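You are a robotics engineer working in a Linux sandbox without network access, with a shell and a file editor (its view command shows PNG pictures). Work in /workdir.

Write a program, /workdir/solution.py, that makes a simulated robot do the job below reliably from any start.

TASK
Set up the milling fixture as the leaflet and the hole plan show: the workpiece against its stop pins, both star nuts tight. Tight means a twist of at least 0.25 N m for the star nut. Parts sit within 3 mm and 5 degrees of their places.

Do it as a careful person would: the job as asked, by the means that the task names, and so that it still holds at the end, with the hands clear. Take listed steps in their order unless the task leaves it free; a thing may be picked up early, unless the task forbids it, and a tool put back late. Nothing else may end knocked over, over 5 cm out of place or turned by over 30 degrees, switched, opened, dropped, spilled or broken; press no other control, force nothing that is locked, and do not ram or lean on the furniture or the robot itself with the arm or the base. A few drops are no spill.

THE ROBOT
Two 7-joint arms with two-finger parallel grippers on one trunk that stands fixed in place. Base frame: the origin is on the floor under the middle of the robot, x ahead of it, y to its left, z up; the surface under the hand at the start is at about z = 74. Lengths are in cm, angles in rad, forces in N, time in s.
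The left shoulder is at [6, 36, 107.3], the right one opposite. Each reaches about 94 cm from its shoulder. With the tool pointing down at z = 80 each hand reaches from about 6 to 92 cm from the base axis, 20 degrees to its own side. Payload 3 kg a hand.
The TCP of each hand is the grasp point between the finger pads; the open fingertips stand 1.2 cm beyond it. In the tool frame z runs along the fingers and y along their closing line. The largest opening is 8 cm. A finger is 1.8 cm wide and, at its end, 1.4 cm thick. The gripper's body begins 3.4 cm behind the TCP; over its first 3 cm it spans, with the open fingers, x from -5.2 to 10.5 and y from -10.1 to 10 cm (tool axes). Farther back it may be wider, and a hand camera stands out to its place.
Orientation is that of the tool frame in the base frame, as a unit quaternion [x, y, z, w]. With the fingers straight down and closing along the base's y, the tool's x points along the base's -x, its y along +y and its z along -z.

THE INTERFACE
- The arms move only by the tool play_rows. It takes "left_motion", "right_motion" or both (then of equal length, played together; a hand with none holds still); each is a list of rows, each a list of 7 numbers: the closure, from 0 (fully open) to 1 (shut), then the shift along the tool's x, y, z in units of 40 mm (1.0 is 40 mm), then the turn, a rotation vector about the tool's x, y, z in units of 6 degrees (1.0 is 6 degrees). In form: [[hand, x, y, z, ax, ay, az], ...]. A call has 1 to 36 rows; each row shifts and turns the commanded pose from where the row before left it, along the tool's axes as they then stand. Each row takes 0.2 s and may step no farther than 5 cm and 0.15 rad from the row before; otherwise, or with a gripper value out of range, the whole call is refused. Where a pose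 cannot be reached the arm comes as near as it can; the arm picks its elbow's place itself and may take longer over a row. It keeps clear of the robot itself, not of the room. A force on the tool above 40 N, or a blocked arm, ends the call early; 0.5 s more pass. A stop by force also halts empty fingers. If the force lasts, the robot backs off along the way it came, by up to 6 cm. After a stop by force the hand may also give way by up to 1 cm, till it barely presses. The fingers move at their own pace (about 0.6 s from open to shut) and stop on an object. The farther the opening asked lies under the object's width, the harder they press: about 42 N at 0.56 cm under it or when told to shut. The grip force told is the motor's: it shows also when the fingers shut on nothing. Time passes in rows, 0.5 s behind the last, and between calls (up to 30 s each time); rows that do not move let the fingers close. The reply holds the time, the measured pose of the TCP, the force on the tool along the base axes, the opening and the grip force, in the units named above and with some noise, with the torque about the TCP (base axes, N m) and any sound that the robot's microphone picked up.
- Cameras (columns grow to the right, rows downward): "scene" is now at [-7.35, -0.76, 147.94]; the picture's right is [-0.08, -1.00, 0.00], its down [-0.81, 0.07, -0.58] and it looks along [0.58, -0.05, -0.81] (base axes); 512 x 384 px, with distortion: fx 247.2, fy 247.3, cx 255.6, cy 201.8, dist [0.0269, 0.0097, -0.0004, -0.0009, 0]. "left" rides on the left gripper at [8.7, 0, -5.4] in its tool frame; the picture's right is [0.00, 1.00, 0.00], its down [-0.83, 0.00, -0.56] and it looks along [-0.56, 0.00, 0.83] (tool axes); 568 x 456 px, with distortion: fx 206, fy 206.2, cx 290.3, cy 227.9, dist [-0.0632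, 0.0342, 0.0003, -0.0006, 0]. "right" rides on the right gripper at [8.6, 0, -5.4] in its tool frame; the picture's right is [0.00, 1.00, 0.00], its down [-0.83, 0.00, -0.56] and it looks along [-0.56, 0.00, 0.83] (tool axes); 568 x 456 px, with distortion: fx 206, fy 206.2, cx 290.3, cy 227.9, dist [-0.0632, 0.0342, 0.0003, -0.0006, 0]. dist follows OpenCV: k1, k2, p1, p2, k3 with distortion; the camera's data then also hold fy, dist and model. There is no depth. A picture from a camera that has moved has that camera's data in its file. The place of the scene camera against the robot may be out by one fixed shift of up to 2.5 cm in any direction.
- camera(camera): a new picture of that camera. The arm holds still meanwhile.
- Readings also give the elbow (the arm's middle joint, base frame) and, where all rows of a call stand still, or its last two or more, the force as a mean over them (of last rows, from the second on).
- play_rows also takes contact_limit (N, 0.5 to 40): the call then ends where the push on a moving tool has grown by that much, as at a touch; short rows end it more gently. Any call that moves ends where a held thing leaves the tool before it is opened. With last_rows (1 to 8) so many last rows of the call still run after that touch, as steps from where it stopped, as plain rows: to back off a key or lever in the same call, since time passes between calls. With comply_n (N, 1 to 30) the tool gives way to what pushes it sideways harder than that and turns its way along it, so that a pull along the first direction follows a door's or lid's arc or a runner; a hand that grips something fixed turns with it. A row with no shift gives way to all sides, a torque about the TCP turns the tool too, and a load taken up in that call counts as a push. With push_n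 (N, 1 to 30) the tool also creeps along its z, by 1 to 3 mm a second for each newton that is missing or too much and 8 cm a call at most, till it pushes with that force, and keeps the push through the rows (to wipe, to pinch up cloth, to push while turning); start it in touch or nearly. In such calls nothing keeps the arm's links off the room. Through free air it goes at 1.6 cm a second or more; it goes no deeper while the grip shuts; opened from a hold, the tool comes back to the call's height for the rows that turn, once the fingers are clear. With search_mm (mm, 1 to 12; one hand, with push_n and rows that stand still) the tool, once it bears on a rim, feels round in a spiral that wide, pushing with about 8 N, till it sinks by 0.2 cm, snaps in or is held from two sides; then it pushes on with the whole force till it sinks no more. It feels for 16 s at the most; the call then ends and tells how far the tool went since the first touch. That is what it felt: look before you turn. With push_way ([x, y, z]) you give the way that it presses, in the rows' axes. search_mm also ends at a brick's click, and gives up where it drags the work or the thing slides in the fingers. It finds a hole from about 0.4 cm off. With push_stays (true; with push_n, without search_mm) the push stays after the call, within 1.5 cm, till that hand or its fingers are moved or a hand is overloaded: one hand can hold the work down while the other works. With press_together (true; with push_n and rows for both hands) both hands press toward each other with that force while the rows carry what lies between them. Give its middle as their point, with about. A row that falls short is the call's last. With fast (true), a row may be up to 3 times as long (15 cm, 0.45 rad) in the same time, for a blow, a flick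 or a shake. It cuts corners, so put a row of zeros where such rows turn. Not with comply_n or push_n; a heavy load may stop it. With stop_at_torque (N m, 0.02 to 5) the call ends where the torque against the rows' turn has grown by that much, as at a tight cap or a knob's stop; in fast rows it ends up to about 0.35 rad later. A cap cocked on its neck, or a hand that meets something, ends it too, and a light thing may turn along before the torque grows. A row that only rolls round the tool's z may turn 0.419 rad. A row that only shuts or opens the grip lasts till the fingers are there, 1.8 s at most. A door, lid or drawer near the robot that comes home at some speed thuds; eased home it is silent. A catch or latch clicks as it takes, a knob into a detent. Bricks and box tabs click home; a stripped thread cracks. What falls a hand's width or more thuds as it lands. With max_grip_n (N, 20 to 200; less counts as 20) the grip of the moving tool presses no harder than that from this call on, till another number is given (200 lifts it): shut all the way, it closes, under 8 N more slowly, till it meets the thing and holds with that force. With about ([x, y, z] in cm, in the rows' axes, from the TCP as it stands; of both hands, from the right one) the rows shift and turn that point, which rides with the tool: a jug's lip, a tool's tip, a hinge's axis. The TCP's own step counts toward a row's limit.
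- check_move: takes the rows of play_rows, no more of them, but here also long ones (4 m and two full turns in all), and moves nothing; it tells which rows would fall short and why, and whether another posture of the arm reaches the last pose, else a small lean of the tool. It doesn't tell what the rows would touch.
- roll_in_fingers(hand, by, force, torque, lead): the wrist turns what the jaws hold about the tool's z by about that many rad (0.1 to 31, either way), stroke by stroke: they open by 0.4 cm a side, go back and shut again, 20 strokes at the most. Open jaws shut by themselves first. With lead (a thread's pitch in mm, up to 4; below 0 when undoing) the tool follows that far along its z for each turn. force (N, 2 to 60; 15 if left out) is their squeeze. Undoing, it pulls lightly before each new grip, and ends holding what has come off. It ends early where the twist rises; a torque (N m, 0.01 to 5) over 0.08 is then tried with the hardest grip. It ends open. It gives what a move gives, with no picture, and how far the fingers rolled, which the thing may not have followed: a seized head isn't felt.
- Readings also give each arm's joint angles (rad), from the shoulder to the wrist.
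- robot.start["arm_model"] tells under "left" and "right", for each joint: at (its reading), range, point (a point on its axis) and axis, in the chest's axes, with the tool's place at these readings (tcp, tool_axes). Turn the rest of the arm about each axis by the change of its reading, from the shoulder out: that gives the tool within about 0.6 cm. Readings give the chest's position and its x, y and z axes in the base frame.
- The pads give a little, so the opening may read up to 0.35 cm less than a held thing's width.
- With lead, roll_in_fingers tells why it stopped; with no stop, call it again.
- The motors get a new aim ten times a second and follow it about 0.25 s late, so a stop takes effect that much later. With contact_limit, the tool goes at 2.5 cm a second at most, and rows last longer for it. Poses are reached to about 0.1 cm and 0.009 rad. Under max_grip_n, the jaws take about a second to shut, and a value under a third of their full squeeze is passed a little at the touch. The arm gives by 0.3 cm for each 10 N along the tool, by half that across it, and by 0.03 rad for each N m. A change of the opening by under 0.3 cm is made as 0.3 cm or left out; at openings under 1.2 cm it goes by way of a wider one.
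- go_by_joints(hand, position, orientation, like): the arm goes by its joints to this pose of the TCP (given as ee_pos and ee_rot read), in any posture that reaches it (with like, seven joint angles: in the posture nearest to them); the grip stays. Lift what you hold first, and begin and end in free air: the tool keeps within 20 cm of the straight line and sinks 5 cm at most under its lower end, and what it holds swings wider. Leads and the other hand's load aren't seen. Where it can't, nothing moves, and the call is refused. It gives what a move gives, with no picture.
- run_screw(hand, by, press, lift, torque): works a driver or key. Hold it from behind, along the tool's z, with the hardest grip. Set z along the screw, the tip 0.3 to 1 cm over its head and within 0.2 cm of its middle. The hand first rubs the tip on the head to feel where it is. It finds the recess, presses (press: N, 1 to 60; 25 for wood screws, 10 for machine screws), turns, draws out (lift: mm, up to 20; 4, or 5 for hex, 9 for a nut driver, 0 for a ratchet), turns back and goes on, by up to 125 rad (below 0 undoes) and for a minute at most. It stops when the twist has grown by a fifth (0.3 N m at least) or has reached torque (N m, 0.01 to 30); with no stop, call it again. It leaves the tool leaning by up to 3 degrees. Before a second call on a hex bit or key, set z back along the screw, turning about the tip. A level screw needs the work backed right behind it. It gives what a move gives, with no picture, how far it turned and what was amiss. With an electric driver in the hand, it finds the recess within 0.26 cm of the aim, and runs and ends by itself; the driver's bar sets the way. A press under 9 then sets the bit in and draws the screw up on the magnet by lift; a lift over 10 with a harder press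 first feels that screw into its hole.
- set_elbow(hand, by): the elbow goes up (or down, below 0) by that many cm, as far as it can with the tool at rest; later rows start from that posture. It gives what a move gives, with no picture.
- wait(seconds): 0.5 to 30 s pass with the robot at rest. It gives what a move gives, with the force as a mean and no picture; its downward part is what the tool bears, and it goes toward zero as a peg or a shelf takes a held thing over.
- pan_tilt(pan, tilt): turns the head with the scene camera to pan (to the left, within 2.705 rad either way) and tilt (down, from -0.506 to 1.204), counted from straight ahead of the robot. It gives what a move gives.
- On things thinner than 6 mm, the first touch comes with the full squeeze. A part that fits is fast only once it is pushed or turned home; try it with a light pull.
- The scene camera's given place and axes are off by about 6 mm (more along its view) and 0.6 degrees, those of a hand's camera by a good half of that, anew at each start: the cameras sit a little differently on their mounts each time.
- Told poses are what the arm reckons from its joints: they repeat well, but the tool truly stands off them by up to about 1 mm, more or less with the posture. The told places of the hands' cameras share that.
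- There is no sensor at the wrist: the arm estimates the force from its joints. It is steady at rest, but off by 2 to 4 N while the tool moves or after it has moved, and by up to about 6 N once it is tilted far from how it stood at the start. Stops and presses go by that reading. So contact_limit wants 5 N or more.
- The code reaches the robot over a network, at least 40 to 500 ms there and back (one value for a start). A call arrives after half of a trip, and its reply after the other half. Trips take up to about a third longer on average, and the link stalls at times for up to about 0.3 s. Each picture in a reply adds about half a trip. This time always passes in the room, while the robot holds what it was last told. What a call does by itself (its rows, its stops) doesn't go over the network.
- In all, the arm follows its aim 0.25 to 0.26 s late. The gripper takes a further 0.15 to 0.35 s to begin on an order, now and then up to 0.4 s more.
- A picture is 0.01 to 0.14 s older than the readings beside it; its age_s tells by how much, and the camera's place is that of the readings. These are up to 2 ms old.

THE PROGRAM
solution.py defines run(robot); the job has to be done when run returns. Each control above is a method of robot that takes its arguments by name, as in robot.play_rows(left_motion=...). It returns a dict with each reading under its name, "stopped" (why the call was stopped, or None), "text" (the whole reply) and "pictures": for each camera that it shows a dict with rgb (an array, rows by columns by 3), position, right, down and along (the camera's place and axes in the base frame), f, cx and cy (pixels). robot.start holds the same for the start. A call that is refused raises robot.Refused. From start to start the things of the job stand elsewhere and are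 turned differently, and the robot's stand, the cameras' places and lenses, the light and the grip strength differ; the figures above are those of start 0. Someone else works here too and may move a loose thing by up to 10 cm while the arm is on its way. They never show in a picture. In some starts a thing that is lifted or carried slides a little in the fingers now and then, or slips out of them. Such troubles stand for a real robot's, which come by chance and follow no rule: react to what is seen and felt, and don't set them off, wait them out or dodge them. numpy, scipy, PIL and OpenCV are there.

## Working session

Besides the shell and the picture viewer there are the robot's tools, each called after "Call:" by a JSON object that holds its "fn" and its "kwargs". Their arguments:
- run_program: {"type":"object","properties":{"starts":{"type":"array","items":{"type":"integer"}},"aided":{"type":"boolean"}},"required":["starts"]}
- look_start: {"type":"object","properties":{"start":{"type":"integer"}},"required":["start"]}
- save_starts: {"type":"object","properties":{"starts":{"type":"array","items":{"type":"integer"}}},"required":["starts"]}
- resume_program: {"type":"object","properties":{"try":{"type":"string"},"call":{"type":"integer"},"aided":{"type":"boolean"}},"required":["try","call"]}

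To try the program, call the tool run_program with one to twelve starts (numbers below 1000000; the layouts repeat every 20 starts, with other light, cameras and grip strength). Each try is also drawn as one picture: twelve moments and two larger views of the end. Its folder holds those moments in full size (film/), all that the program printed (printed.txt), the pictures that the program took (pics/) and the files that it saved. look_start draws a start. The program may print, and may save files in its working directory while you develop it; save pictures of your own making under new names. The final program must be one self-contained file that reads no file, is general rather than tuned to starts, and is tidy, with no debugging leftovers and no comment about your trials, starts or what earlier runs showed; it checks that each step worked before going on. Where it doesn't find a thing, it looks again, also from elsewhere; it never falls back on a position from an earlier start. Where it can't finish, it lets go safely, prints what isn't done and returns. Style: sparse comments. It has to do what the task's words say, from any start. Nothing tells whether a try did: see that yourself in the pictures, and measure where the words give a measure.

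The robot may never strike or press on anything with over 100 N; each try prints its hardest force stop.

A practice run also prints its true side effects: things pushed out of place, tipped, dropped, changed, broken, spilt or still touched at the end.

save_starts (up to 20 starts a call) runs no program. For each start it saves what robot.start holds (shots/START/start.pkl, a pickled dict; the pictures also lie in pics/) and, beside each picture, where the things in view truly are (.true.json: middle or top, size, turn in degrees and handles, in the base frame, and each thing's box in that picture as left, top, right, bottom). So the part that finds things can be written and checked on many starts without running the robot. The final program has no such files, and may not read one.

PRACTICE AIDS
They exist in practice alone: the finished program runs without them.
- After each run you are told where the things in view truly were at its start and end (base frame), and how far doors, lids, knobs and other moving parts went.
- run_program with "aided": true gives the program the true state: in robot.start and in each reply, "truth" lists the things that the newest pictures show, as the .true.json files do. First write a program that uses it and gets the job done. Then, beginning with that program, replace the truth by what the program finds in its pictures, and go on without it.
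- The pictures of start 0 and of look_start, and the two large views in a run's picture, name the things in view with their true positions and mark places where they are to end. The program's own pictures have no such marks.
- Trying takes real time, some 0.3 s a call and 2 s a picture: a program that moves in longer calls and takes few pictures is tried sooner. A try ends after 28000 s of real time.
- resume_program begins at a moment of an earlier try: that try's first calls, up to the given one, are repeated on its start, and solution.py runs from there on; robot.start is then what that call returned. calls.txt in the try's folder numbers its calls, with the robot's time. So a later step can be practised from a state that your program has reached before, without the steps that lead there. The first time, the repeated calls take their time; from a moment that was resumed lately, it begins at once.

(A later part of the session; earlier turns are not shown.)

```bash
cd /workdir && cat src/g_job.py
```

```text
HOLE_PLAN = (
    (PAD, ("C3", "B5", "C7"), -SHANK),
    (STOP, ("B2", "D3", "D7"), -SHANK),
    (WORK, ("C5",), 1.2),
    (HEEL, ("C1", "C9"), -SHANK),
    (CLAMP, STUDS, 3.0),
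    (WASHER, STUDS, 4.2),
    (NUT, STUDS, 5.0),
    (SETTER, ("A8",), -SHANK),
    (BALL, ("E1",), -SHANK),
)
WORK_MIDDLE = (-0.05, -0.85, 0.0)
TORQUE = 0.45
LEAD = 1.25


class Job:
    def __init__(self, robot):
        self.link = Link(robot)
        self.arms = [Arm(self.link, side) for side in ("right", "left")]
        self.todo = [(shape, hole, seat) for shape, holes, seat in HOLE_PLAN for hole in holes]
        self.bench, self.surveys, self.misses = None, 0, 0

    def other(self, arm):
        return self.arms[arm is self.arms[0]]

    def wanted(self):
        shapes = [shape for shape, _, _ in self.todo]
        return {shape: shapes.count(shape) for shape in shapes}

    def goal(self, shape, hole, seat):
        bench = self.bench
        p = bench.hole(hole, seat) + bench.R @ WORK_MIDDLE * (shape is WORK)
        return Part(shape, p, bench.R @ rz(math.pi * (hole == STUDS[0])), bench.middle[2])

    def solids(self, but=None):
        return np.vstack([self.bench.obstacles(but), self.bench.walls])

    # Moving about

    def travel(self, arm, p, R, above=0.0):
        """Across to a place, or to at least that much above it; a load is carried low and slowly."""
        skyline, body = self.bench.skyline(), hand_points(8 * (1 - arm.closure))
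        body, margin, step = (np.vstack([body, arm.held.cloud]), 1.3, 3.0) if arm.held else (body, 3.5, 4.0)

        def raised(q, turn):
            points = q + body @ turn.T
            return q + UP * max((skyline(points) - points[:, 2]).max() + margin, 0)

        def route(back):
            stops = [(first - [back, 0, 0], arm.aim_R), (last - [back, 0, 0], R), (last, R)]
            poses = [(first, arm.eased(first, arm.aim_R))] + arm.path(stops, step, first)
            levels = ndimage.maximum_filter1d([raised(*pose)[2] for pose in poses], 3)
            return [(np.array([q[0], q[1], z]), turn) for (q, turn), z in zip(poses, levels)]

        def room(poses):
            return min([1.5] + [clearance(*pose, 8.0, self.bench.walls, 0.0) for pose in poses[1:-1]])

        first, last = raised(arm.aim_p, arm.aim_R), raised(p + UP * above, R)
        poses = max(map(route, (0, 4, 9)), key=room)
        if poses[0][0][2] > arm.aim_p[2] + 0.5:
            arm.follow(arm.path(poses[:1], step))
        end = last if above else p
        arm.follow(poses[1:] + [(end, arm.eased(end, R))])

    def park(self, arm):
        if arm.parked:
            return
        place = arm.shoulder + [24, 28 * arm.sign, -9]
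        try:
            if self.bench:
                self.travel(arm, place, DOWN)
            else:
                arm.move((place, DOWN))
        except Stuck:
            arm.play([(arm.aim_p + 12 * UP, arm.aim_R)])
        if (arm.twisted(0.5) or norm(arm.p - place) > 2) and not arm.swing_to(place):
            farther = place + [17, 0, 4]
            arm.play(arm.path([(farther, DOWN)]))
            arm.swing_to(farther)
            arm.play(arm.path([(place, DOWN)]))
        arm.parked = True

    def take_turn(self, arm):
        """Clears the way for this arm."""
        self.park(self.other(arm))
        if arm.twisted(1.2):
            self.park(arm)

    def look_at(self, arm, target, yaw, lean, distance):
        """A picture of a place, from as near this side and distance as the arm can get."""
        R = tool_frame(yaw, lean)
        p = arm.nearest(target - R @ [8.65 - 0.39 * distance, 0, 0.92 * distance - 5.4], R)
        while clearance(p, R, 8.0, self.bench.walls, 0.0) < 2.0:
            p[0] -= 1
        self.take_turn(arm)
        arm.set_gap(8.0)
        with contextlib.suppress(Stuck):
            self.travel(arm, p, R)
        return arm.look()

    def look_round(self, arm, target, distance):
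        ahead = math.atan2(*(target - arm.shoulder)[1::-1])
        sides = ((1.4, 0.3), (0.0, 0.6), (-0.7, 0.0), (-1.9, 0.3))
        return [self.look_at(arm, target, ahead + arm.sign * turn, lean, distance) for turn, lean in sides]

    def sweep(self, arm, spots, distance):
        middle = self.bench.middle
        return [self.look_at(arm, np.array([middle[0] + x, middle[1] + arm.sign * y, self.bench.table]), 0.0, 0.3, distance) for x, y in spots]

    # Finding things

    def find_plate(self):
        arm = self.arms[0]
        self.park(self.other(arm))
        for x, y, z in ((40, -5, 97), (40, 15, 97), (40, -25, 97), (52, -5, 97), (52, 15, 99), (52, -25, 99), (36, -5, 102)):
            arm.move((np.array([x, y, z], float), tool_frame(0.0, 0.15)))
            grid = find_grid(arm.look(), TABLE + PLATE_THICK)
            if grid:
                return grid
        raise Trouble("the grid plate was not found")

    def get_bearings(self):
        """Calibrates each hand's camera on the plate and surveys the table."""
        self.bench = Bench(*self.find_plate())
        found = []
        for arm in self.arms:
            views = []
            for distance in (24, 28, 21):
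                views += self.look_round(arm, self.bench.middle, distance)
                views += self.sweep(arm, ((-13, 10), (6, 20), (-13, 30), (6, 40), (-10, 48)), distance + 6)
                result = calibrate(views, self.bench.middle[2])
                if result:
                    break
            else:
                raise Trouble(f"the {arm.side} camera could not be set against the plate")
            arm.mount, arm.wood = result[0], wood_tone(views, *result[1:])
            found.append((views, *result[1:]))
        middle = (found[0][1] + found[1][1]) / 2
        self.bench = Bench(middle, found[0][2] + wrap(found[1][2] - found[0][2]) / 2)
        for arm, (views, own, _) in zip(self.arms, found):
            arm.bias = middle - own
            arm.aim_p = arm.aim_p + arm.bias
            for view in views:
                view.p, view.wood = view.p + arm.bias, arm.wood
        views = found[0][0] + found[1][0]
        self.bench.map_room(views)
        self.bench.update(views, self.wanted(), self.bench.low, self.bench.high)

    def survey(self, shape):
        bench, distance = self.bench, (25, 21, 28)[self.surveys % 3]
        self.surveys += 1
        spots = [(x, y) for i, y in enumerate(range(3, 60, 13)) for x in (-15, 8)[::1 - 2 * (i % 2)]]
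        views = [view for arm in sorted(self.arms, key=lambda a: a.parked) for view in self.sweep(arm, spots, distance)]
        bench.map_room(views)
        bench.update(views, self.wanted(), bench.low, bench.high, shape, [part for part in bench.loose if part.score < SURE])

    def hunt(self, place, shape):
        """Looks for a part that has gone astray: round this place first, then on the whole table."""
        bench, arm = self.bench, max(self.arms, key=lambda a: a.sign * place[1] - 20 * a.parked)
        place = np.append(np.clip(place[:2], bench.low + 5, bench.high - 5), bench.support(place))
        views = self.look_round(arm, place, 23)
        if bench.over(place, bench.blocks[0], 4.0):
            views += self.look_round(arm, bench.middle, 28)
            bench.follow_plate(views)
        bench.update(views, self.wanted(), place[:2] - 17, place[:2] + 17, shape)
        if bench.missing(shape, self.wanted()):
            self.survey(shape)

    # Taking things up

    def placing(self, arm, goal, held, width):
        """The best turn of a goal for this hold; a star nut has to sit on the wrist's axis."""
        if goal.shape is NUT and (held.R[2, 2] > -0.999 or norm(held.p[:2]) > 0.15):
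            return -1.0, None, 0.0
        turns = spins(goal, 0.0 if goal.shape is NUT else goal.shape.period)
        return best_pose(arm, turns, held, width, self.solids(), self.bench.table)

    def choose(self, goal):
        """The arm, part and grip that serve this goal best; what lies on the plate goes first."""
        bench, shape, options, places = self.bench, goal.shape, [], {}
        grips = upright_grips(shape) + fallen_grips(shape)
        for part in (q for q in bench.loose if q.shape is shape):
            points, turns = self.solids(part), spins(part, shape.period)
            urgency = 3 * min(part.score, 0.45) + 9 * (part.score > SURE and bench.over(part.centre, bench.blocks[0]))
            for arm, grip in itertools.product(self.arms, grips):
                merit, turned, room = best_pose(arm, turns, grip.held, max(grip.width, 1.4), points, bench.table)
                if merit < ROOMY:
                    continue
                if grip.use == PLACE and (arm, grip) not in places:
                    places[arm, grip] = self.placing(arm, goal, grip.held, grip.width)[0]
                place = places.get((arm, grip), 0.0)
                worth = min(merit, place) + 0.2 * (merit + place) if place > ROOMY else merit - 3 - 1.5 * (grip.use == SHIFT)
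                options.append((worth + urgency - grip.cost - 0.15 * arm.parked, arm, part, grip, turned, room))
        return max(options, key=lambda q: q[0])[1:] if options else None

    def pick(self, arm, part, grip, turned, room):
        bench, spin = self.bench, part.R.T @ turned.R
        gap = min(max(grip.width, 1.4) + 0.7 + 2 * np.clip(room - 0.4, 0, 0.6), 8.0)

        def aim(seen):
            if not seen:
                raise Trouble(f"the {part.shape.name} is not where it was")
            R = seen.R @ spin if part.shape.period else rot(swing(turned.R[:, 2], seen.R[:, 2])) @ turned.R
            seen = Part(part.shape, seen.p, R)
            return (seen, *tool_for(seen, grip.held))

        self.take_turn(arm)
        arm.set_gap(8.0)
        self.travel(arm, *tool_for(turned, grip.held), above=8.0)
        views = [arm.look()]
        from_above = bench.track(part, views)
        seen, p, R = aim(from_above)
        lift = unit(UP - R[:, 1] * R[2, 1]) * (max(seen.cloud[:, 2].max() - p[2], 0) + TIP + 0.8)
        arm.set_gap(gap)
        arm.move((p + lift + 2 * UP, R))
        arm.approach(p + lift, R)
        arm.trim(p + lift, 0.08)
        arm.approach(arm.aim_p - lift, R, 0.35)
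        seen, p, R = aim(bench.track(part, views + [arm.look()]) or (from_above if self.misses > 1 else None))
        if norm((p - arm.p)[:2]) > 0.11 or arm.link.last["stopped"]:
            arm.feel(arm.aim_p + [*(p - arm.p)[:2], 0.1 * bool(arm.link.last["stopped"])])
        arm.shut_on(seen, grip.width)
        bench.loose.remove(part)
        if part.cloud[:, 2].min() < bench.support(part.centre) - 0.5:
            arm.shift(seen.R[:, 2] * (SHANK + 0.3))

    def hand_over(self, giver):
        """Passes a part held by its stem to the other hand, which takes its head."""
        taker, grip = self.other(giver), upright_grips(giver.held.shape)[0]
        origin, frame, turned = meeting(giver, taker, grip, np.array([self.bench.middle[0] - 8, 0.0, self.bench.table + 14]))
        p, R = tool_for(turned, grip.held)
        both = origin + np.vstack([hand_points(8.0), p + hand_points(8.0) @ R.T]) @ frame.T
        self.travel(giver, origin + UP * ((self.bench.skyline()(both) - both[:, 2]).max() + 4), frame)
        giver.follow_slide(giver.look())
        part = Part(turned.shape, giver.held.p, rot(swing(turned.R[:, 2], giver.held.R[:, 2])) @ turned.R).out_of(giver.p, giver.R)
        p, R = tool_for(part, grip.held)
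        back = -R[:, 2] * (part.shape.height + 0.5)
        try:
            taker.set_gap(8.0)
            self.travel(taker, p + 4 * back + 3 * UP, R)
            taker.move((p + back, R))
            seen = part.moved().fit([taker.look()], NEARLY)
            part = seen if seen.sharp > SHARP else part
            p, R = tool_for(part, grip.held)
            taker.set_gap(grip.width + 1.6)
            taker.move((p + back, R))
            taker.trim(p + back, 0.08)
            taker.approach(taker.aim_p - back, R, 0.5)
            giver.check_hold()
            taker.shut_on(part, grip.width)
        finally:
            self.withdraw(giver if taker.held else taker, grip.width + 1.6)
        taker.held_look = taker.seen_held(taker.look(), taker.held)
        return taker

    def withdraw(self, arm, gap):
        arm.open_to(gap)
        arm.shift(-arm.aim_R[:, 2] * 12)
        arm.move((arm.aim_p + [0, 6 * arm.sign, 3], tool_frame(-arm.sign * math.pi / 2)))
        self.park(arm)

    # Putting things down

    def lower(self, arm, goal, entry, guided):
        """Brings the held part to its goal; it has to find its hole or stud from entry cm above that."""
        def sight():
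            view = arm.look()
            if arm.follow_slide(view) and guided and self.placing(arm, goal, arm.held, arm.held_width)[0] < 0:
                raise Trouble(f"the {goal.shape.name} has slid in the fingers")
            p, R = tool_for(goal, arm.held)
            return p + UP * (entry + 0.5), R, self.bench.drift(view) if guided else np.zeros(3)

        def gap():
            return arm.held.out_of(arm.p, arm.R).p[2] - goal.p[2] - drift[2]

        home = 0.75 if entry == SHANK else 0.4
        self.travel(arm, *tool_for(goal, arm.held), above=entry + 2.5)
        for _ in range(3):
            over, R, drift = sight()
            arm.approach(over + drift, R)
            if guided:
                over, R, nearer = sight()
                drift = (drift + 3 * nearer) / 4
                arm.feel(over + drift, R)
                arm.trim(over + drift)
            arm.feel(arm.aim_p - UP * (gap() + 0.5), step=0.25 if entry else 0.15)
            rim = math.inf
            while entry and 0.3 < gap() < rim - 0.5:
                arm.stay(10, push_n=8.0, push_way=(-arm.R[2]).tolist())
                rim = gap()
                if rim > home:
                    arm.stay(2, push_n=8.0, search_mm=3.5, push_way=(-arm.R[2]).tolist())
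            if gap() < home:
                return
            arm.shift(UP * (entry + 2.5 - gap()))
        raise Trouble(f"the {goal.shape.name} did not go home")

    def let_go(self, arm, room):
        arm.open_to(min(arm.held_width + 0.8 + 2 * np.clip(room - 0.4, 0, 0.4), 8.0))
        arm.shift(UP * 6)

    def set_down(self, arm, goal=None):
        """Stands the held part on a free spot, from where one of the arms can take it to its goal."""
        shape, table, points, options = arm.held.shape, self.bench.table, self.solids(), []
        upright = arm.held.R[2, 2] < -0.7
        grips = upright_grips(shape)[:2] if upright else [g for g in fallen_grips(shape) if g.use == PASS and g.cost <= 0]
        takers = [(a, g) for a in self.arms for g in grips if goal and (g.use == PASS or self.placing(a, goal, g.held, g.width)[0] > ROOMY)]
        for spot in self.bench.free_spots(8):
            for yaw in np.arange(0, 2 * math.pi, math.pi / 4):
                part = Part(shape, spot, rz(yaw) if upright else tool_frame(yaw) @ arm.held.R, table)
                part.p += spot - [*part.centre[:2], part.cloud[:, 2].min()]
                if cKDTree(points[:, :2]).query(part.cloud[:, :2])[0].min() > 1.5:
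                    merit, _, room = best_pose(arm, [part], arm.held, arm.held_width, points, table)
                    turns = spins(part, shape.period)[::1 if shape.period else 4]
                    onward = max([0.0] + [best_pose(a, turns, g.held, g.width, points, table)[0] for a, g in takers if merit > ROOMY])
                    options.append((merit + 2 * onward, part, room))
        merit, part, room = max(options, key=lambda q: q[0], default=(0.0, None, 0.0))
        if merit < ROOMY:
            arm.feel(arm.aim_p - UP * (arm.p[2] - table))
            self.let_go(arm, 0.0)
            raise Trouble(f"there was no open place for the {shape.name}")
        self.lower(arm, part, 0.0, False)
        arm.shift(UP * 0.05)
        self.let_go(arm, room)
        part.resting, part.sharp, part.score = True, 1.0, 1.0
        self.bench.loose.append(part)

    def get_rid(self, arm, goal=None):
        """Sets the held part down after a mishap; an arm that cannot get there is brought to a better posture."""
        self.park(self.other(arm))
        try:
            self.set_down(arm, goal)
        except Stuck:
            self.park(arm)
            raise

    def seat_workpiece(self, arm, goal):
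        """Slides the workpiece up to its stop pins, then squares it with one finger."""
        along, back = self.bench.R[:, 0], self.bench.R[:, 1]
        self.lower(arm, goal.moved(0.35 * (along - back)), 0.0, True)
        arm.feel(arm.aim_p + 0.1 * UP)
        arm.feel(arm.aim_p + 0.7 * back, step=0.1)
        arm.feel(arm.aim_p - 0.1 * back)
        arm.feel(arm.aim_p - 0.8 * along, step=0.1)
        arm.feel(arm.aim_p - 0.3 * UP, step=0.1)
        arm.open_to(arm.held_width + 1.4)
        arm.feel(arm.aim_p + 1.4 * back, limit=11.0, step=0.1)
        arm.shift(-0.7 * back)
        arm.shift(UP * 6)

    def run_down(self, arm, goal):
        """Starts the star nut on its stud and turns it until it is tight."""
        self.lower(arm, goal.moved(UP * (STUD_TOP - 5.0)), 0.0, True)
        arm.held = None
        for _ in range(5):
            reply = self.link.call("roll_in_fingers", hand=arm.side, by=25.0, torque=TORQUE, lead=LEAD)
            arm.resync()
            if "torque asked" in (reply["stopped"] or ""):
                break
        else:
            raise Trouble("the star nut did not get tight")
        arm.open_to(6.0)
        arm.shift(UP * 6)

    def at_goal(self, part, goal):
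        turn = wrap(heading(goal.R.T @ part.R), goal.shape.period) if goal.shape in (WORK, CLAMP) else 0.0
        return part.sharp > SHARP and norm(part.centre - goal.centre) < (0.16 if goal.shape in PINS else 0.25) and part.tilt < 0.07 and abs(turn) < 0.07

    def deliver(self, arm, goal):
        merit, turned, room = self.placing(arm, goal, arm.held, arm.held_width)
        if merit < 0.5 * ROOMY:
            self.set_down(arm, goal)
            return
        if goal.shape is WORK:
            self.seat_workpiece(arm, turned)
        elif goal.shape is NUT:
            self.run_down(arm, turned)
        else:
            self.lower(arm, turned, SHANK if goal.shape in PINS else self.bench.middle[2] + STUD_TOP - goal.p[2], True)
            self.let_go(arm, room)
        arm.open_to(8.0)
        view = arm.look()
        drift = self.bench.drift(view)
        guesses = spins(goal.moved(drift), 0.0)[:4] if goal.shape is NUT else [goal.moved(drift)]
        seen = max((guess.fit([view], FLAT) for guess in guesses), key=lambda q: q.sharp)
        seen.p -= drift
        if not self.at_goal(seen, goal):
            raise Trouble(f"the {goal.shape.name} is not seen in its place")
        self.bench.loose.append(seen)

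    def drag(self, part):
        """Presses on a part that no grip can reach and draws it into the open."""
        bench, points, options = self.bench, self.solids(part), []
        for arm in self.arms:
            options += [(best_pose(arm, [part], held, -0.7, points, bench.table)[0], arm, held) for held in presses(part)]
        merit, arm, held = max(options, key=lambda q: q[0])
        if merit < 0:
            raise Trouble(f"the {part.shape.name} is out of reach")
        p, R = tool_for(part, held)
        way = bench.way_out(part, lambda s: min(clearance(p + s, R, 0.0, points, bench.table), arm.slack(p + s, R)) > 0.1)
        self.take_turn(arm)
        arm.set_gap(0.0)
        self.travel(arm, p, R, above=2.0)
        if arm.feel(p - 0.8 * UP, R, step=0.25):
            arm.feel(arm.aim_p - 0.32 * UP, limit=15.0)
            arm.play(arm.path([(arm.aim_p + s, R) for s in way], 0.4), contact_limit=18.0)
        arm.shift(UP * 4)
        self.hunt(arm.p, part.shape)

    def recover(self, goal):
        arm = max(self.arms, key=lambda a: (a.held is not None, not a.parked))
        place = arm.p
        if arm.held:
            self.get_rid(arm, goal)
        else:
            arm.open_to(min(max(arm.read("width") + 1.0, 3.0), 8.0))
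        self.hunt(place, goal.shape)

    def attempt(self, goal):
        """One step towards this goal: a part taken up and put down, a drag, or a look."""
        choice, parts = self.choose(goal), [q for q in self.bench.loose if q.shape is goal.shape]
        if choice and self.misses < 3:
            arm, part, grip = choice[:3]
            self.misses += 1
            self.pick(*choice)
            self.misses = 0
            arm = self.hand_over(arm) if grip.use == PASS else arm
            if grip.use == SHIFT or (part.shape is NUT and part.tilt > 0.05):
                self.set_down(arm, goal)
            else:
                self.deliver(arm, goal)
        elif parts:
            self.misses, part = 0, choice[1] if choice else max(parts, key=lambda q: q.score)
            if part.score > SURE:
                self.drag(part)
            else:
                self.hunt(part.centre, part.shape)
        else:
            self.survey(goal.shape)

    def install(self, step):
        upset, self.surveys, self.bench.plate_checked = False, 0, False
        for _ in range(40):
            goal = self.goal(*step)
            done = [part for part in self.bench.loose if part.shape is goal.shape and self.at_goal(part, goal)]
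            if done:
                self.bench.loose.remove(done[0])
                self.bench.placed.append(done[0])
                return
            if self.surveys > 5 and self.bench.missing(goal.shape, {goal.shape: 1}):
                raise Trouble(f"the {goal.shape.name} is nowhere to be seen")
            try:
                if upset:
                    self.recover(goal)
                else:
                    self.attempt(goal)
                upset = False
            except Trouble as trouble:
                print(f"{trouble}; trying again")
                upset = True
        raise Trouble(f"the {goal.shape.name} could not be put in")

    def work(self):
        self.get_bearings()
        while self.todo:
            self.install(self.todo[0])
            self.todo.pop(0)

    def stand_clear(self):
        for arm in 3 * self.arms:
            with contextlib.suppress(Trouble):
                if arm.held:
                    self.get_rid(arm)
        for arm in self.arms:
            with contextlib.suppress(Trouble):
                self.park(arm)


def run(robot):
    job = Job(robot)
    try:
        job.work()
    except Exception as trouble:
        print(f"Stopped: {trouble}. Not done: " + ", ".join(f"{shape.name} {hole}" for shape, hole, _ in job.todo))
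    job.stand_clear()
```

```bash
cd /workdir && cat src/c_parts.py src/c_search.py
```

```text
FAINT = 0.4  # weight of edges on bare steel, which mirrors its surroundings

# Spread allowed in a fit, along and about three axes.
FREE = (0.5, 0.5, 0.3, 0.15, 0.15, 0.2)
FLAT = (0.5, 0.5, 0.03, 0.002, 0.002, 0.2)
NEARLY = (0.15, 0.15, 0.15, 0.05, 0.05, 0.05)
GRIPPED = (0.3, 0.05, 0.1, 0.01, 0.04, 0.01)


def ring(r, lobes=0.0):
    a = np.linspace(0, 2 * math.pi, 36 if lobes else 12 + 4 * round(3 * r), endpoint=False)
    return (r + lobes * np.cos(6 * a))[:, None] * np.c_[np.cos(a), np.sin(a)]


def mirrored(half, step):
    """Evenly spaced points round a polygon, given its corners on one side of the x axis."""
    points = np.array(half + [(x, -y) for x, y in half[::-1]] + half[:1], float)
    run = np.r_[0, np.cumsum(norm(np.diff(points, axis=0)))]
    s = np.linspace(0, run[-1], round(run[-1] / step), endpoint=False)
    return np.c_[np.interp(s, run, points[:, 0]), np.interp(s, run, points[:, 1])]


def lifted(xy, z):
    return np.c_[xy, np.full(len(xy), z)]


def outward(outline):
    along = unit(np.roll(outline, -1, 0) - np.roll(outline, 1, 0))
    return lifted(along[:, ::-1] * [1, -1], 0.0)


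class Shape:
    """A stack of prisms (outline, bottom, top, colour) about z, with bores (radius, x, height, facing) and a ball.

    It looks the same after a turn by period (0 for round shapes); flat is the bearing of the side that it can lie on.
    """

    def __init__(self, name, prisms, bores=(), ball=None, bevel=0.0, period=0.0, flat=0.0):
        self.name, self.prisms, self.ball, self.period, self.flat = name, prisms, ball, period, flat
        self.height = sum(ball) if ball else prisms[-1][2]
        outline, self.grip_low, self.grip_high, self.colour = max(prisms, key=lambda q: norm(q[0]).max())
        self.radius, self.width = norm(outline).max(), np.ptp(outline[:, 1])
        self.centre = UP * (self.grip_low + self.grip_high) / 2
        rims, skin = [], []
        for outline, z0, z1, colour in prisms:
            side = outward(outline)
            inner = np.vstack([outline[::2] - 0.22 * side[::2, :2], 0.6 * outline[1::3]])
            inner = [p for p in inner if all(norm(p - [x, 0]) > r + 0.15 for r, x, _, _ in bores)]
            for z, way in ((z0, -1), (z1, 1)):
                rims.append(np.c_[lifted(outline, z), side, lifted(0 * outline, way), side, np.full(len(side), 1.0 if colour else FAINT)])
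                skin += [(*p, z, 0, 0, way, colour) for p in inner]
            skin += [(*p, z0 + (z1 - z0) * s, *n, colour) for s in (0.25, 0.75) for p, n in zip(outline[::2], side[::2])]
        for r, x, z, way in bores:
            face = lifted(0 * ring(r), way)
            rims.append(np.c_[lifted(ring(r) + [x, 0], z), face, face, outward(ring(r)), np.full(len(face), 0.7)])
        rims = np.vstack(rims)
        rims = rims[~self.contains(rims[:, :3] + 0.05 * rims[:, 6:9], -0.05)]
        self.rim, self.rim_side, self.rim_face, across = np.hsplit(rims[:, :-1], 4)
        self.rim_weight = rims[:, -1]
        self.rim_along = np.cross(UP, across)
        self.rim_bevel = bevel * (self.rim_face[:, 2:] > self.rim_side[:, 2:])
        self.skin, self.skin_out = np.hsplit(np.array([q[:6] for q in skin]), 2)
        self.skin_colour = np.array([q[6] for q in skin])
        self.cloud = np.vstack([self.rim, self.skin, UP * self.height])

    def contains(self, P, margin=0.04):
        a, r, z = np.arctan2(P[..., 1], P[..., 0]), np.hypot(P[..., 0], P[..., 1]), P[..., 2]
        inside = norm(P - UP * self.ball[0]) < self.ball[1] - margin if self.ball else np.zeros(r.shape, bool)
        for outline, z0, z1, _ in self.prisms:
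            reach = np.interp(a, np.arctan2(outline[:, 1], outline[:, 0]), norm(outline), period=2 * math.pi)
            inside |= (z > z0 + 0.01) & (z < z1 - 0.01) & (r < reach - margin)
        return inside

    def shows(self, P, eye):
        steps = np.array([0.2, 0.5, 0.9, 1.4, 2.0, 2.8, 4.0])[:, None, None]
        return ~self.contains(P + steps * unit(eye - P)).any(0)

    def edges(self, eye):
        """Points, directions and weights of the edges seen from eye."""
        side, face = (((eye - self.rim) * n).sum(1) for n in (self.rim_side, self.rim_face))
        rim = self.rim - self.rim_bevel * np.where((side + face > 0)[:, None], self.rim_face, self.rim_side)
        rows = [np.c_[rim, self.rim_along, self.rim_weight * np.where(side * face < 0, 1.0, 0.6)][(side > 0) | (face > 0)]]
        for outline, z0, z1, colour in self.prisms:
            facing = ((eye[:2] - outline) * outward(outline)[:, :2]).sum(1)
            for i in np.flatnonzero(facing * np.roll(facing, 1) < 0):
                xy = outline[i if abs(facing[i]) < abs(facing[i - 1]) else i - 1]
                rows += [[*xy, z, *UP, 1.0 if colour else FAINT] for z in np.arange(z0 + 0.2, z1 - 0.1, 0.3)]
        if self.ball:
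            toward = unit(eye - UP * self.ball[0])
            spokes = lifted(ring(1.0), 0.0) @ rot(swing(UP, toward)).T
            rows.append(np.c_[UP * self.ball[0] + self.ball[1] * spokes, np.cross(toward, spokes), np.full(len(spokes), FAINT)])
        rows = np.vstack(rows)
        rows = rows[self.shows(rows[:, :3], eye)]
        return rows[:, :3], rows[:, 3:6], rows[:, 6]


def pin(name, r, top, colour, *more, **options):
    return Shape(name, [(ring(0.46), 0.0, SHANK, ""), (ring(r), SHANK, top, colour), *more], bevel=0.12, **options)


PAD = pin("rest pad", 0.88, 2.7, "black")
STOP = pin("stop pin", 1.04, 3.9, "silver")
HEEL = pin("heel post", 1.08, 4.5, "gold")
SETTER = pin("tool setter", 1.35, 4.8, "orange", (ring(0.9), 4.8, 5.4, "silver"))
BALL = pin("datum ball", 1.0, 2.7, "green", (ring(0.35), 2.7, 3.5, ""), ball=(4.2, 0.75))
WASHER = Shape("washer", [(ring(1.28), 0.0, 0.8, "silver")], [(0.53, 0, 0.8, 1), (0.53, 0, 0.0, -1)], bevel=0.07)
NUT = Shape("star nut", [(ring(1.02), 0.0, 0.9, "gold"), (ring(1.78, 0.24), 0.9, 2.2, "red")], [(0.53, 0, 2.2, 1), (0.45, 0, 0.0, -1)],
            period=math.pi / 3, flat=math.pi / 6)
CLAMP = Shape("strap clamp", [(mirrored([(4.2, 1.4), (-2.1, 1.4), (-3.6, 0.65)], 0.45), 0.0, 1.2, "black")],
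              [(0.53, 0, 1.2, 1), (0.53, 0, 0.0, -1)], period=2 * math.pi, flat=math.pi / 2)
WORK = Shape("workpiece", [(mirrored([(7.9, 2.8), (-7.9, 2.8)], 0.7), 0.0, 1.8, "silver"),
                           (mirrored([(4.7, 2.4), (4.3, 2.8), (-4.3, 2.8), (-4.7, 2.4)], 0.7), 1.8, 3.4, "silver")],
             [(1.6, 0, 3.4, 1), (0.45, 3.4, 3.4, 1), (0.45, -3.4, 3.4, 1)], period=math.pi)
PINS = (PAD, STOP, HEEL, SETTER, BALL)


class Part:
    """A shape at a pose; what lies under floor is hidden."""

    def __init__(self, shape, p, R, floor=0.0):
        self.shape, self.p, self.R, self.floor = shape, np.array(p, float), R, floor
        self.sharp, self.score, self.resting, self.views = 0.0, 0.0, False, []

    def moved(self, by=0.0, turn=np.eye(3)):
        """A copy, shifted and turned about its centre."""
        return Part(self.shape, self.centre + by - turn @ self.R @ self.shape.centre, turn @ self.R, self.floor)

    def out_of(self, p, R):
        """The part in the room, if its pose is given in this frame."""
        return Part(self.shape, p + R @ self.p, R @ self.R)

    def within(self, p, R):
        return Part(self.shape, (self.p - p) @ R, R.T @ self.R)

    @property
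    def centre(self):
        return self.p + self.R @ self.shape.centre

    @property
    def cloud(self):
        return self.p + self.shape.cloud @ self.R.T

    @property
    def core(self):
        return self.centre + 0.7 * (self.cloud - self.centre)

    @property
    def tilt(self):
        return math.acos(np.clip(self.R[2, 2], -1, 1))

    def edges(self, view):
        """Edge points in the room, their pixels, their normals in the picture and their weights."""
        points, along, weight = self.shape.edges((view.p - self.p) @ self.R)
        P = self.p + points @ self.R.T
        uv = view.project(P)
        run = view.project(P + 0.05 * along @ self.R.T) - uv
        keep = view.sees(uv) & (P[:, 2] > self.floor - 0.1)
        weight = weight * np.minimum(norm(run) * norm(P - view.p) / (0.05 * view.focal[0]), 1)
        return P[keep], uv[keep], unit(run[keep])[:, ::-1] * [1, -1], weight[keep]

    def face(self, eye):
        """Points of the skin whose colour can be told from eye, and their colours."""
        shape, eye = self.shape, (eye - self.p) @ self.R
        facing = (unit(eye - shape.skin) * shape.skin_out).sum(1) > 0.3
        mirror = np.isin(shape.skin_colour, ("silver", "black")) & (shape.skin_out @ self.R[2] < 0.5)
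        keep = facing & ~mirror & (shape.skin_colour != "") & shape.shows(shape.skin, eye)
        return self.p + shape.skin[keep] @ self.R.T, shape.skin_colour[keep]

    def measure(self, view, reach):
        """Offsets of the picture's edges from the part's, their strength, and their change with the pose."""
        P, uv, normal, weight = self.edges(view)
        scale = view.scale(self.centre)
        s = np.linspace(-1, 1, 21) * max(reach * scale, 1.5)
        line = uv[:, None] + s[:, None] * normal[:, None]
        a, b = sample(view.rgb, line + 0.7 * normal[:, None]), sample(view.rgb, line - 0.7 * normal[:, None])
        slope = norm(a - b)
        crest = (slope[:, 1:-1] >= slope[:, :-2]) & (slope[:, 1:-1] >= slope[:, 2:])
        rows, k = np.arange(len(P)), 1 + (slope[:, 1:-1] * crest * np.exp(-(s[1:-1] / s[-1]) ** 2)).argmax(1)
        before, peak, after = slope[rows, k - 1], slope[rows, k], slope[rows, k + 1]
        offset = s[k] + (s[1] - s[0]) * np.clip((after - before) / np.maximum(4 * peak - 2 * before - 2 * after, 1e-3), -1, 1)
        strength = np.clip(norm(np.log(a[rows, k] / b[rows, k])) / 0.15 - 0.3, 0, 1) * crest.any(1)
        if reach <= 0.2:
            gap = (uv + offset[:, None] * normal)[:, None] - uv
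            nearer = np.abs((gap * normal).sum(-1)) < np.abs(offset)[:, None] - 0.5
            strength[(nearer & (norm(gap) < 0.25 * scale) & (np.abs(normal @ normal.T) > 0.85)).any(1)] = 0
        J = np.stack([((view.project(P + 0.01 * e) - uv) * normal).sum(1) / 0.01 for e in np.eye(3)], 1)
        slack = 0.4 + 0.035 * scale
        return offset / slack, strength, weight, np.hstack([J, np.cross(P - self.centre, J)]) / slack

    def fit(self, views, freedom, axes=np.eye(3), reach=0.35):
        """Draws the part onto its edges; freedom is the spread allowed along and about the axes."""
        basis = np.kron(np.eye(2), axes) * freedom
        moved = np.zeros(6)
        for span, soft in ((reach, 3.0), (0.7 * reach, 2.0), (0.2, 1.2), (0.15, 0.8), (0.15, 0.8)):
            offset, strength, weight, J = (np.concatenate(q) for q in zip(*(self.measure(view, span) for view in views)))
            J, step = J @ basis, np.zeros(6)
            for _ in range(3):
                w = 0.5 * strength * weight / (1 + ((offset - J @ step) / soft) ** 2)
                step = np.linalg.solve((J.T * w) @ J + np.eye(6), (J.T * w) @ offset - moved)
            moved += step
            shift, turn = np.split(basis @ step, 2)
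            centre, self.R = self.centre + shift, rot(turn) @ self.R
            self.p = centre - self.R @ self.shape.centre
        (self.sharp, self.score), self.views = self.judge(views), views
        return self

    def judge(self, views):
        """How well the part matches the pictures where it is, from 0 to 1: by its edges, and by edges and colour."""
        edge = weights = match = count = 0.0
        for view in views:
            offset, strength, weight, _ = self.measure(view, 0.15)
            edge, weights = edge + (strength * np.exp(-offset ** 2 / 2)) @ weight, weights + weight.sum()
            P, colours = self.face(view.p)
            uv = view.project(P)
            seen = view.sees(uv)
            match += sum(view.match(uv[seen & (colours == c)], c).sum() for c in set(colours))
            count += seen.sum()
        return edge / (weights + 3) * np.array([1, match / (count + 1)])

    def shown_in(self, views):
        """The nearest few views that have the part well in the picture."""
        good = [v for v in views if v.sees(v.project(self.centre)) and unit(self.centre - v.p) @ v.R[:, 2] > 0.55]
        return sorted(good, key=lambda v: norm(self.centre - v.p))[:5]

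    def overlaps(self, other):
        if norm(self.centre - other.centre) > 12:
            return False
        return any(a.shape.contains((b.core - a.p) @ a.R).mean() > 0.15 for a, b in ((self, other), (other, self)))


CELL = 0.25
FAIR, SURE = 0.27, 0.42
SHARP = 0.33
STANDING, LYING, UPENDED = 0.0, math.pi / 2, math.pi


class Overhead:
    """The pictures laid onto level planes of a region: colour shares and edge directions."""

    def __init__(self, views, low, high):
        self.views, self.low, self.high, self.layers = views, np.array(low, float), np.array(high, float), {}

    def layer(self, z, colour):
        key = round(z / 0.3), colour
        if key not in self.layers:
            spots = lattice(self.low, self.high, CELL, key[0] * 0.3)
            total, weights = np.zeros(spots.shape[:2] + (4,), np.float32), np.zeros(spots.shape[:2] + (1,), np.float32)
            for view in self.views:
                near = np.abs(spots[:, 0, 0] - view.p[0]) < 40, np.abs(spots[0, :, 1] - view.p[1]) < 40
                if min(n.sum() for n in near) < 3:
                    continue
                part = np.ix_(*near)
                uv = view.project(spots[part])
                weight = (view.sees(uv) * unit(view.p - spots[part])[..., 2] ** 4)[..., None]
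                gx, gy = np.gradient(np.log(sample(view.rgb, uv)), axis=(0, 1))
                xx, yy, xy = (gx * gx).sum(-1), (gy * gy).sum(-1), (gx * gy).sum(-1)
                edges = np.stack([xx, yy, xy], -1) / (xx + yy + 0.01)[..., None]
                total[part] += weight * np.dstack([view.match(uv, colour), edges])
                weights[part] += weight
            self.layers[key] = total / (weights + 0.02), weights[..., 0]
        return self.layers[key]

    def candidates(self, shape, tilt, floor, allowed, count):
        """The likeliest places of a shape that rests at this tilt on this level."""
        period = shape.period if tilt in (STANDING, UPENDED) else 2 * math.pi
        turns = np.linspace(0, period, max(1, round(period * max(shape.radius, 1.6) / 0.5)), endpoint=False)
        scores, parts = [], []
        for turn in turns:
            part = Part(shape, np.zeros(3), rz(turn) @ ry(tilt) @ rz(shape.flat))
            part.p = -part.centre * [1, 1, 0] + UP * (floor - part.cloud[:, 2].min())
            eye = part.centre + [0.01, 0.02, 300]
            face, colours = part.face(eye)
            face = face[colours == shape.colour]
            z = np.median(face[:, 2]) if tilt in (STANDING, UPENDED) else part.centre[2]
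            points, along, _ = shape.edges((eye - part.p) @ part.R)
            points, along = part.p + points @ part.R.T, along @ part.R.T
            level = (np.abs(points[:, 2] - z) < 0.75) & (np.abs(along[:, 2]) < 0.7)
            nx, ny = unit(along[level, 1::-1] * [1, -1]).T
            layer = self.layer(z, shape.colour)[0]
            edge = sum(correlate(layer[..., i + 1], points[level], w) for i, w in enumerate((nx * nx, ny * ny, 2 * nx * ny)))
            scores.append(edge * correlate(layer[..., 0], face, np.ones(len(face))))
            parts.append(part)
        scores = np.array(scores)
        peaks = np.argwhere((scores == ndimage.maximum_filter(scores, (3, 7, 7), mode="wrap")) & (scores > 0.1))
        peaks = [k for k in sorted(peaks, key=lambda k: -scores[tuple(k)]) if allowed(self.low + k[1:] * CELL)]
        chosen = peaks[:count if tilt in (STANDING, UPENDED) and shape is not CLAMP else 3 * count]
        return [Part(shape, parts[k[0]].p + [*(self.low + k[1:] * CELL), 0], parts[k[0]].R, floor) for k in chosen]


def correlate(layer, points, weights):
    """Mean of a layer over a weighted pattern of points, for each cell as the pattern's origin."""
    cells = np.round(points[:, :2] / CELL).astype(int)
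    half = np.abs(cells).max()
    kernel = np.zeros((2 * half + 1, 2 * half + 1), np.float32)
    np.add.at(kernel, tuple((cells + half).T), weights / len(points))
    return cv2.filter2D(np.ascontiguousarray(layer), -1, kernel, borderType=cv2.BORDER_CONSTANT)


def tilts(shape):
    """The tilts at which a shape can rest."""
    if shape is WORK:
        return (STANDING,)
    leaning = {NUT: (math.radians(45),), PAD: (math.radians(74),)}
    return (STANDING, LYING) + (UPENDED,) * (shape not in (BALL, CLAMP, WASHER)) + leaning.get(shape, ())
```

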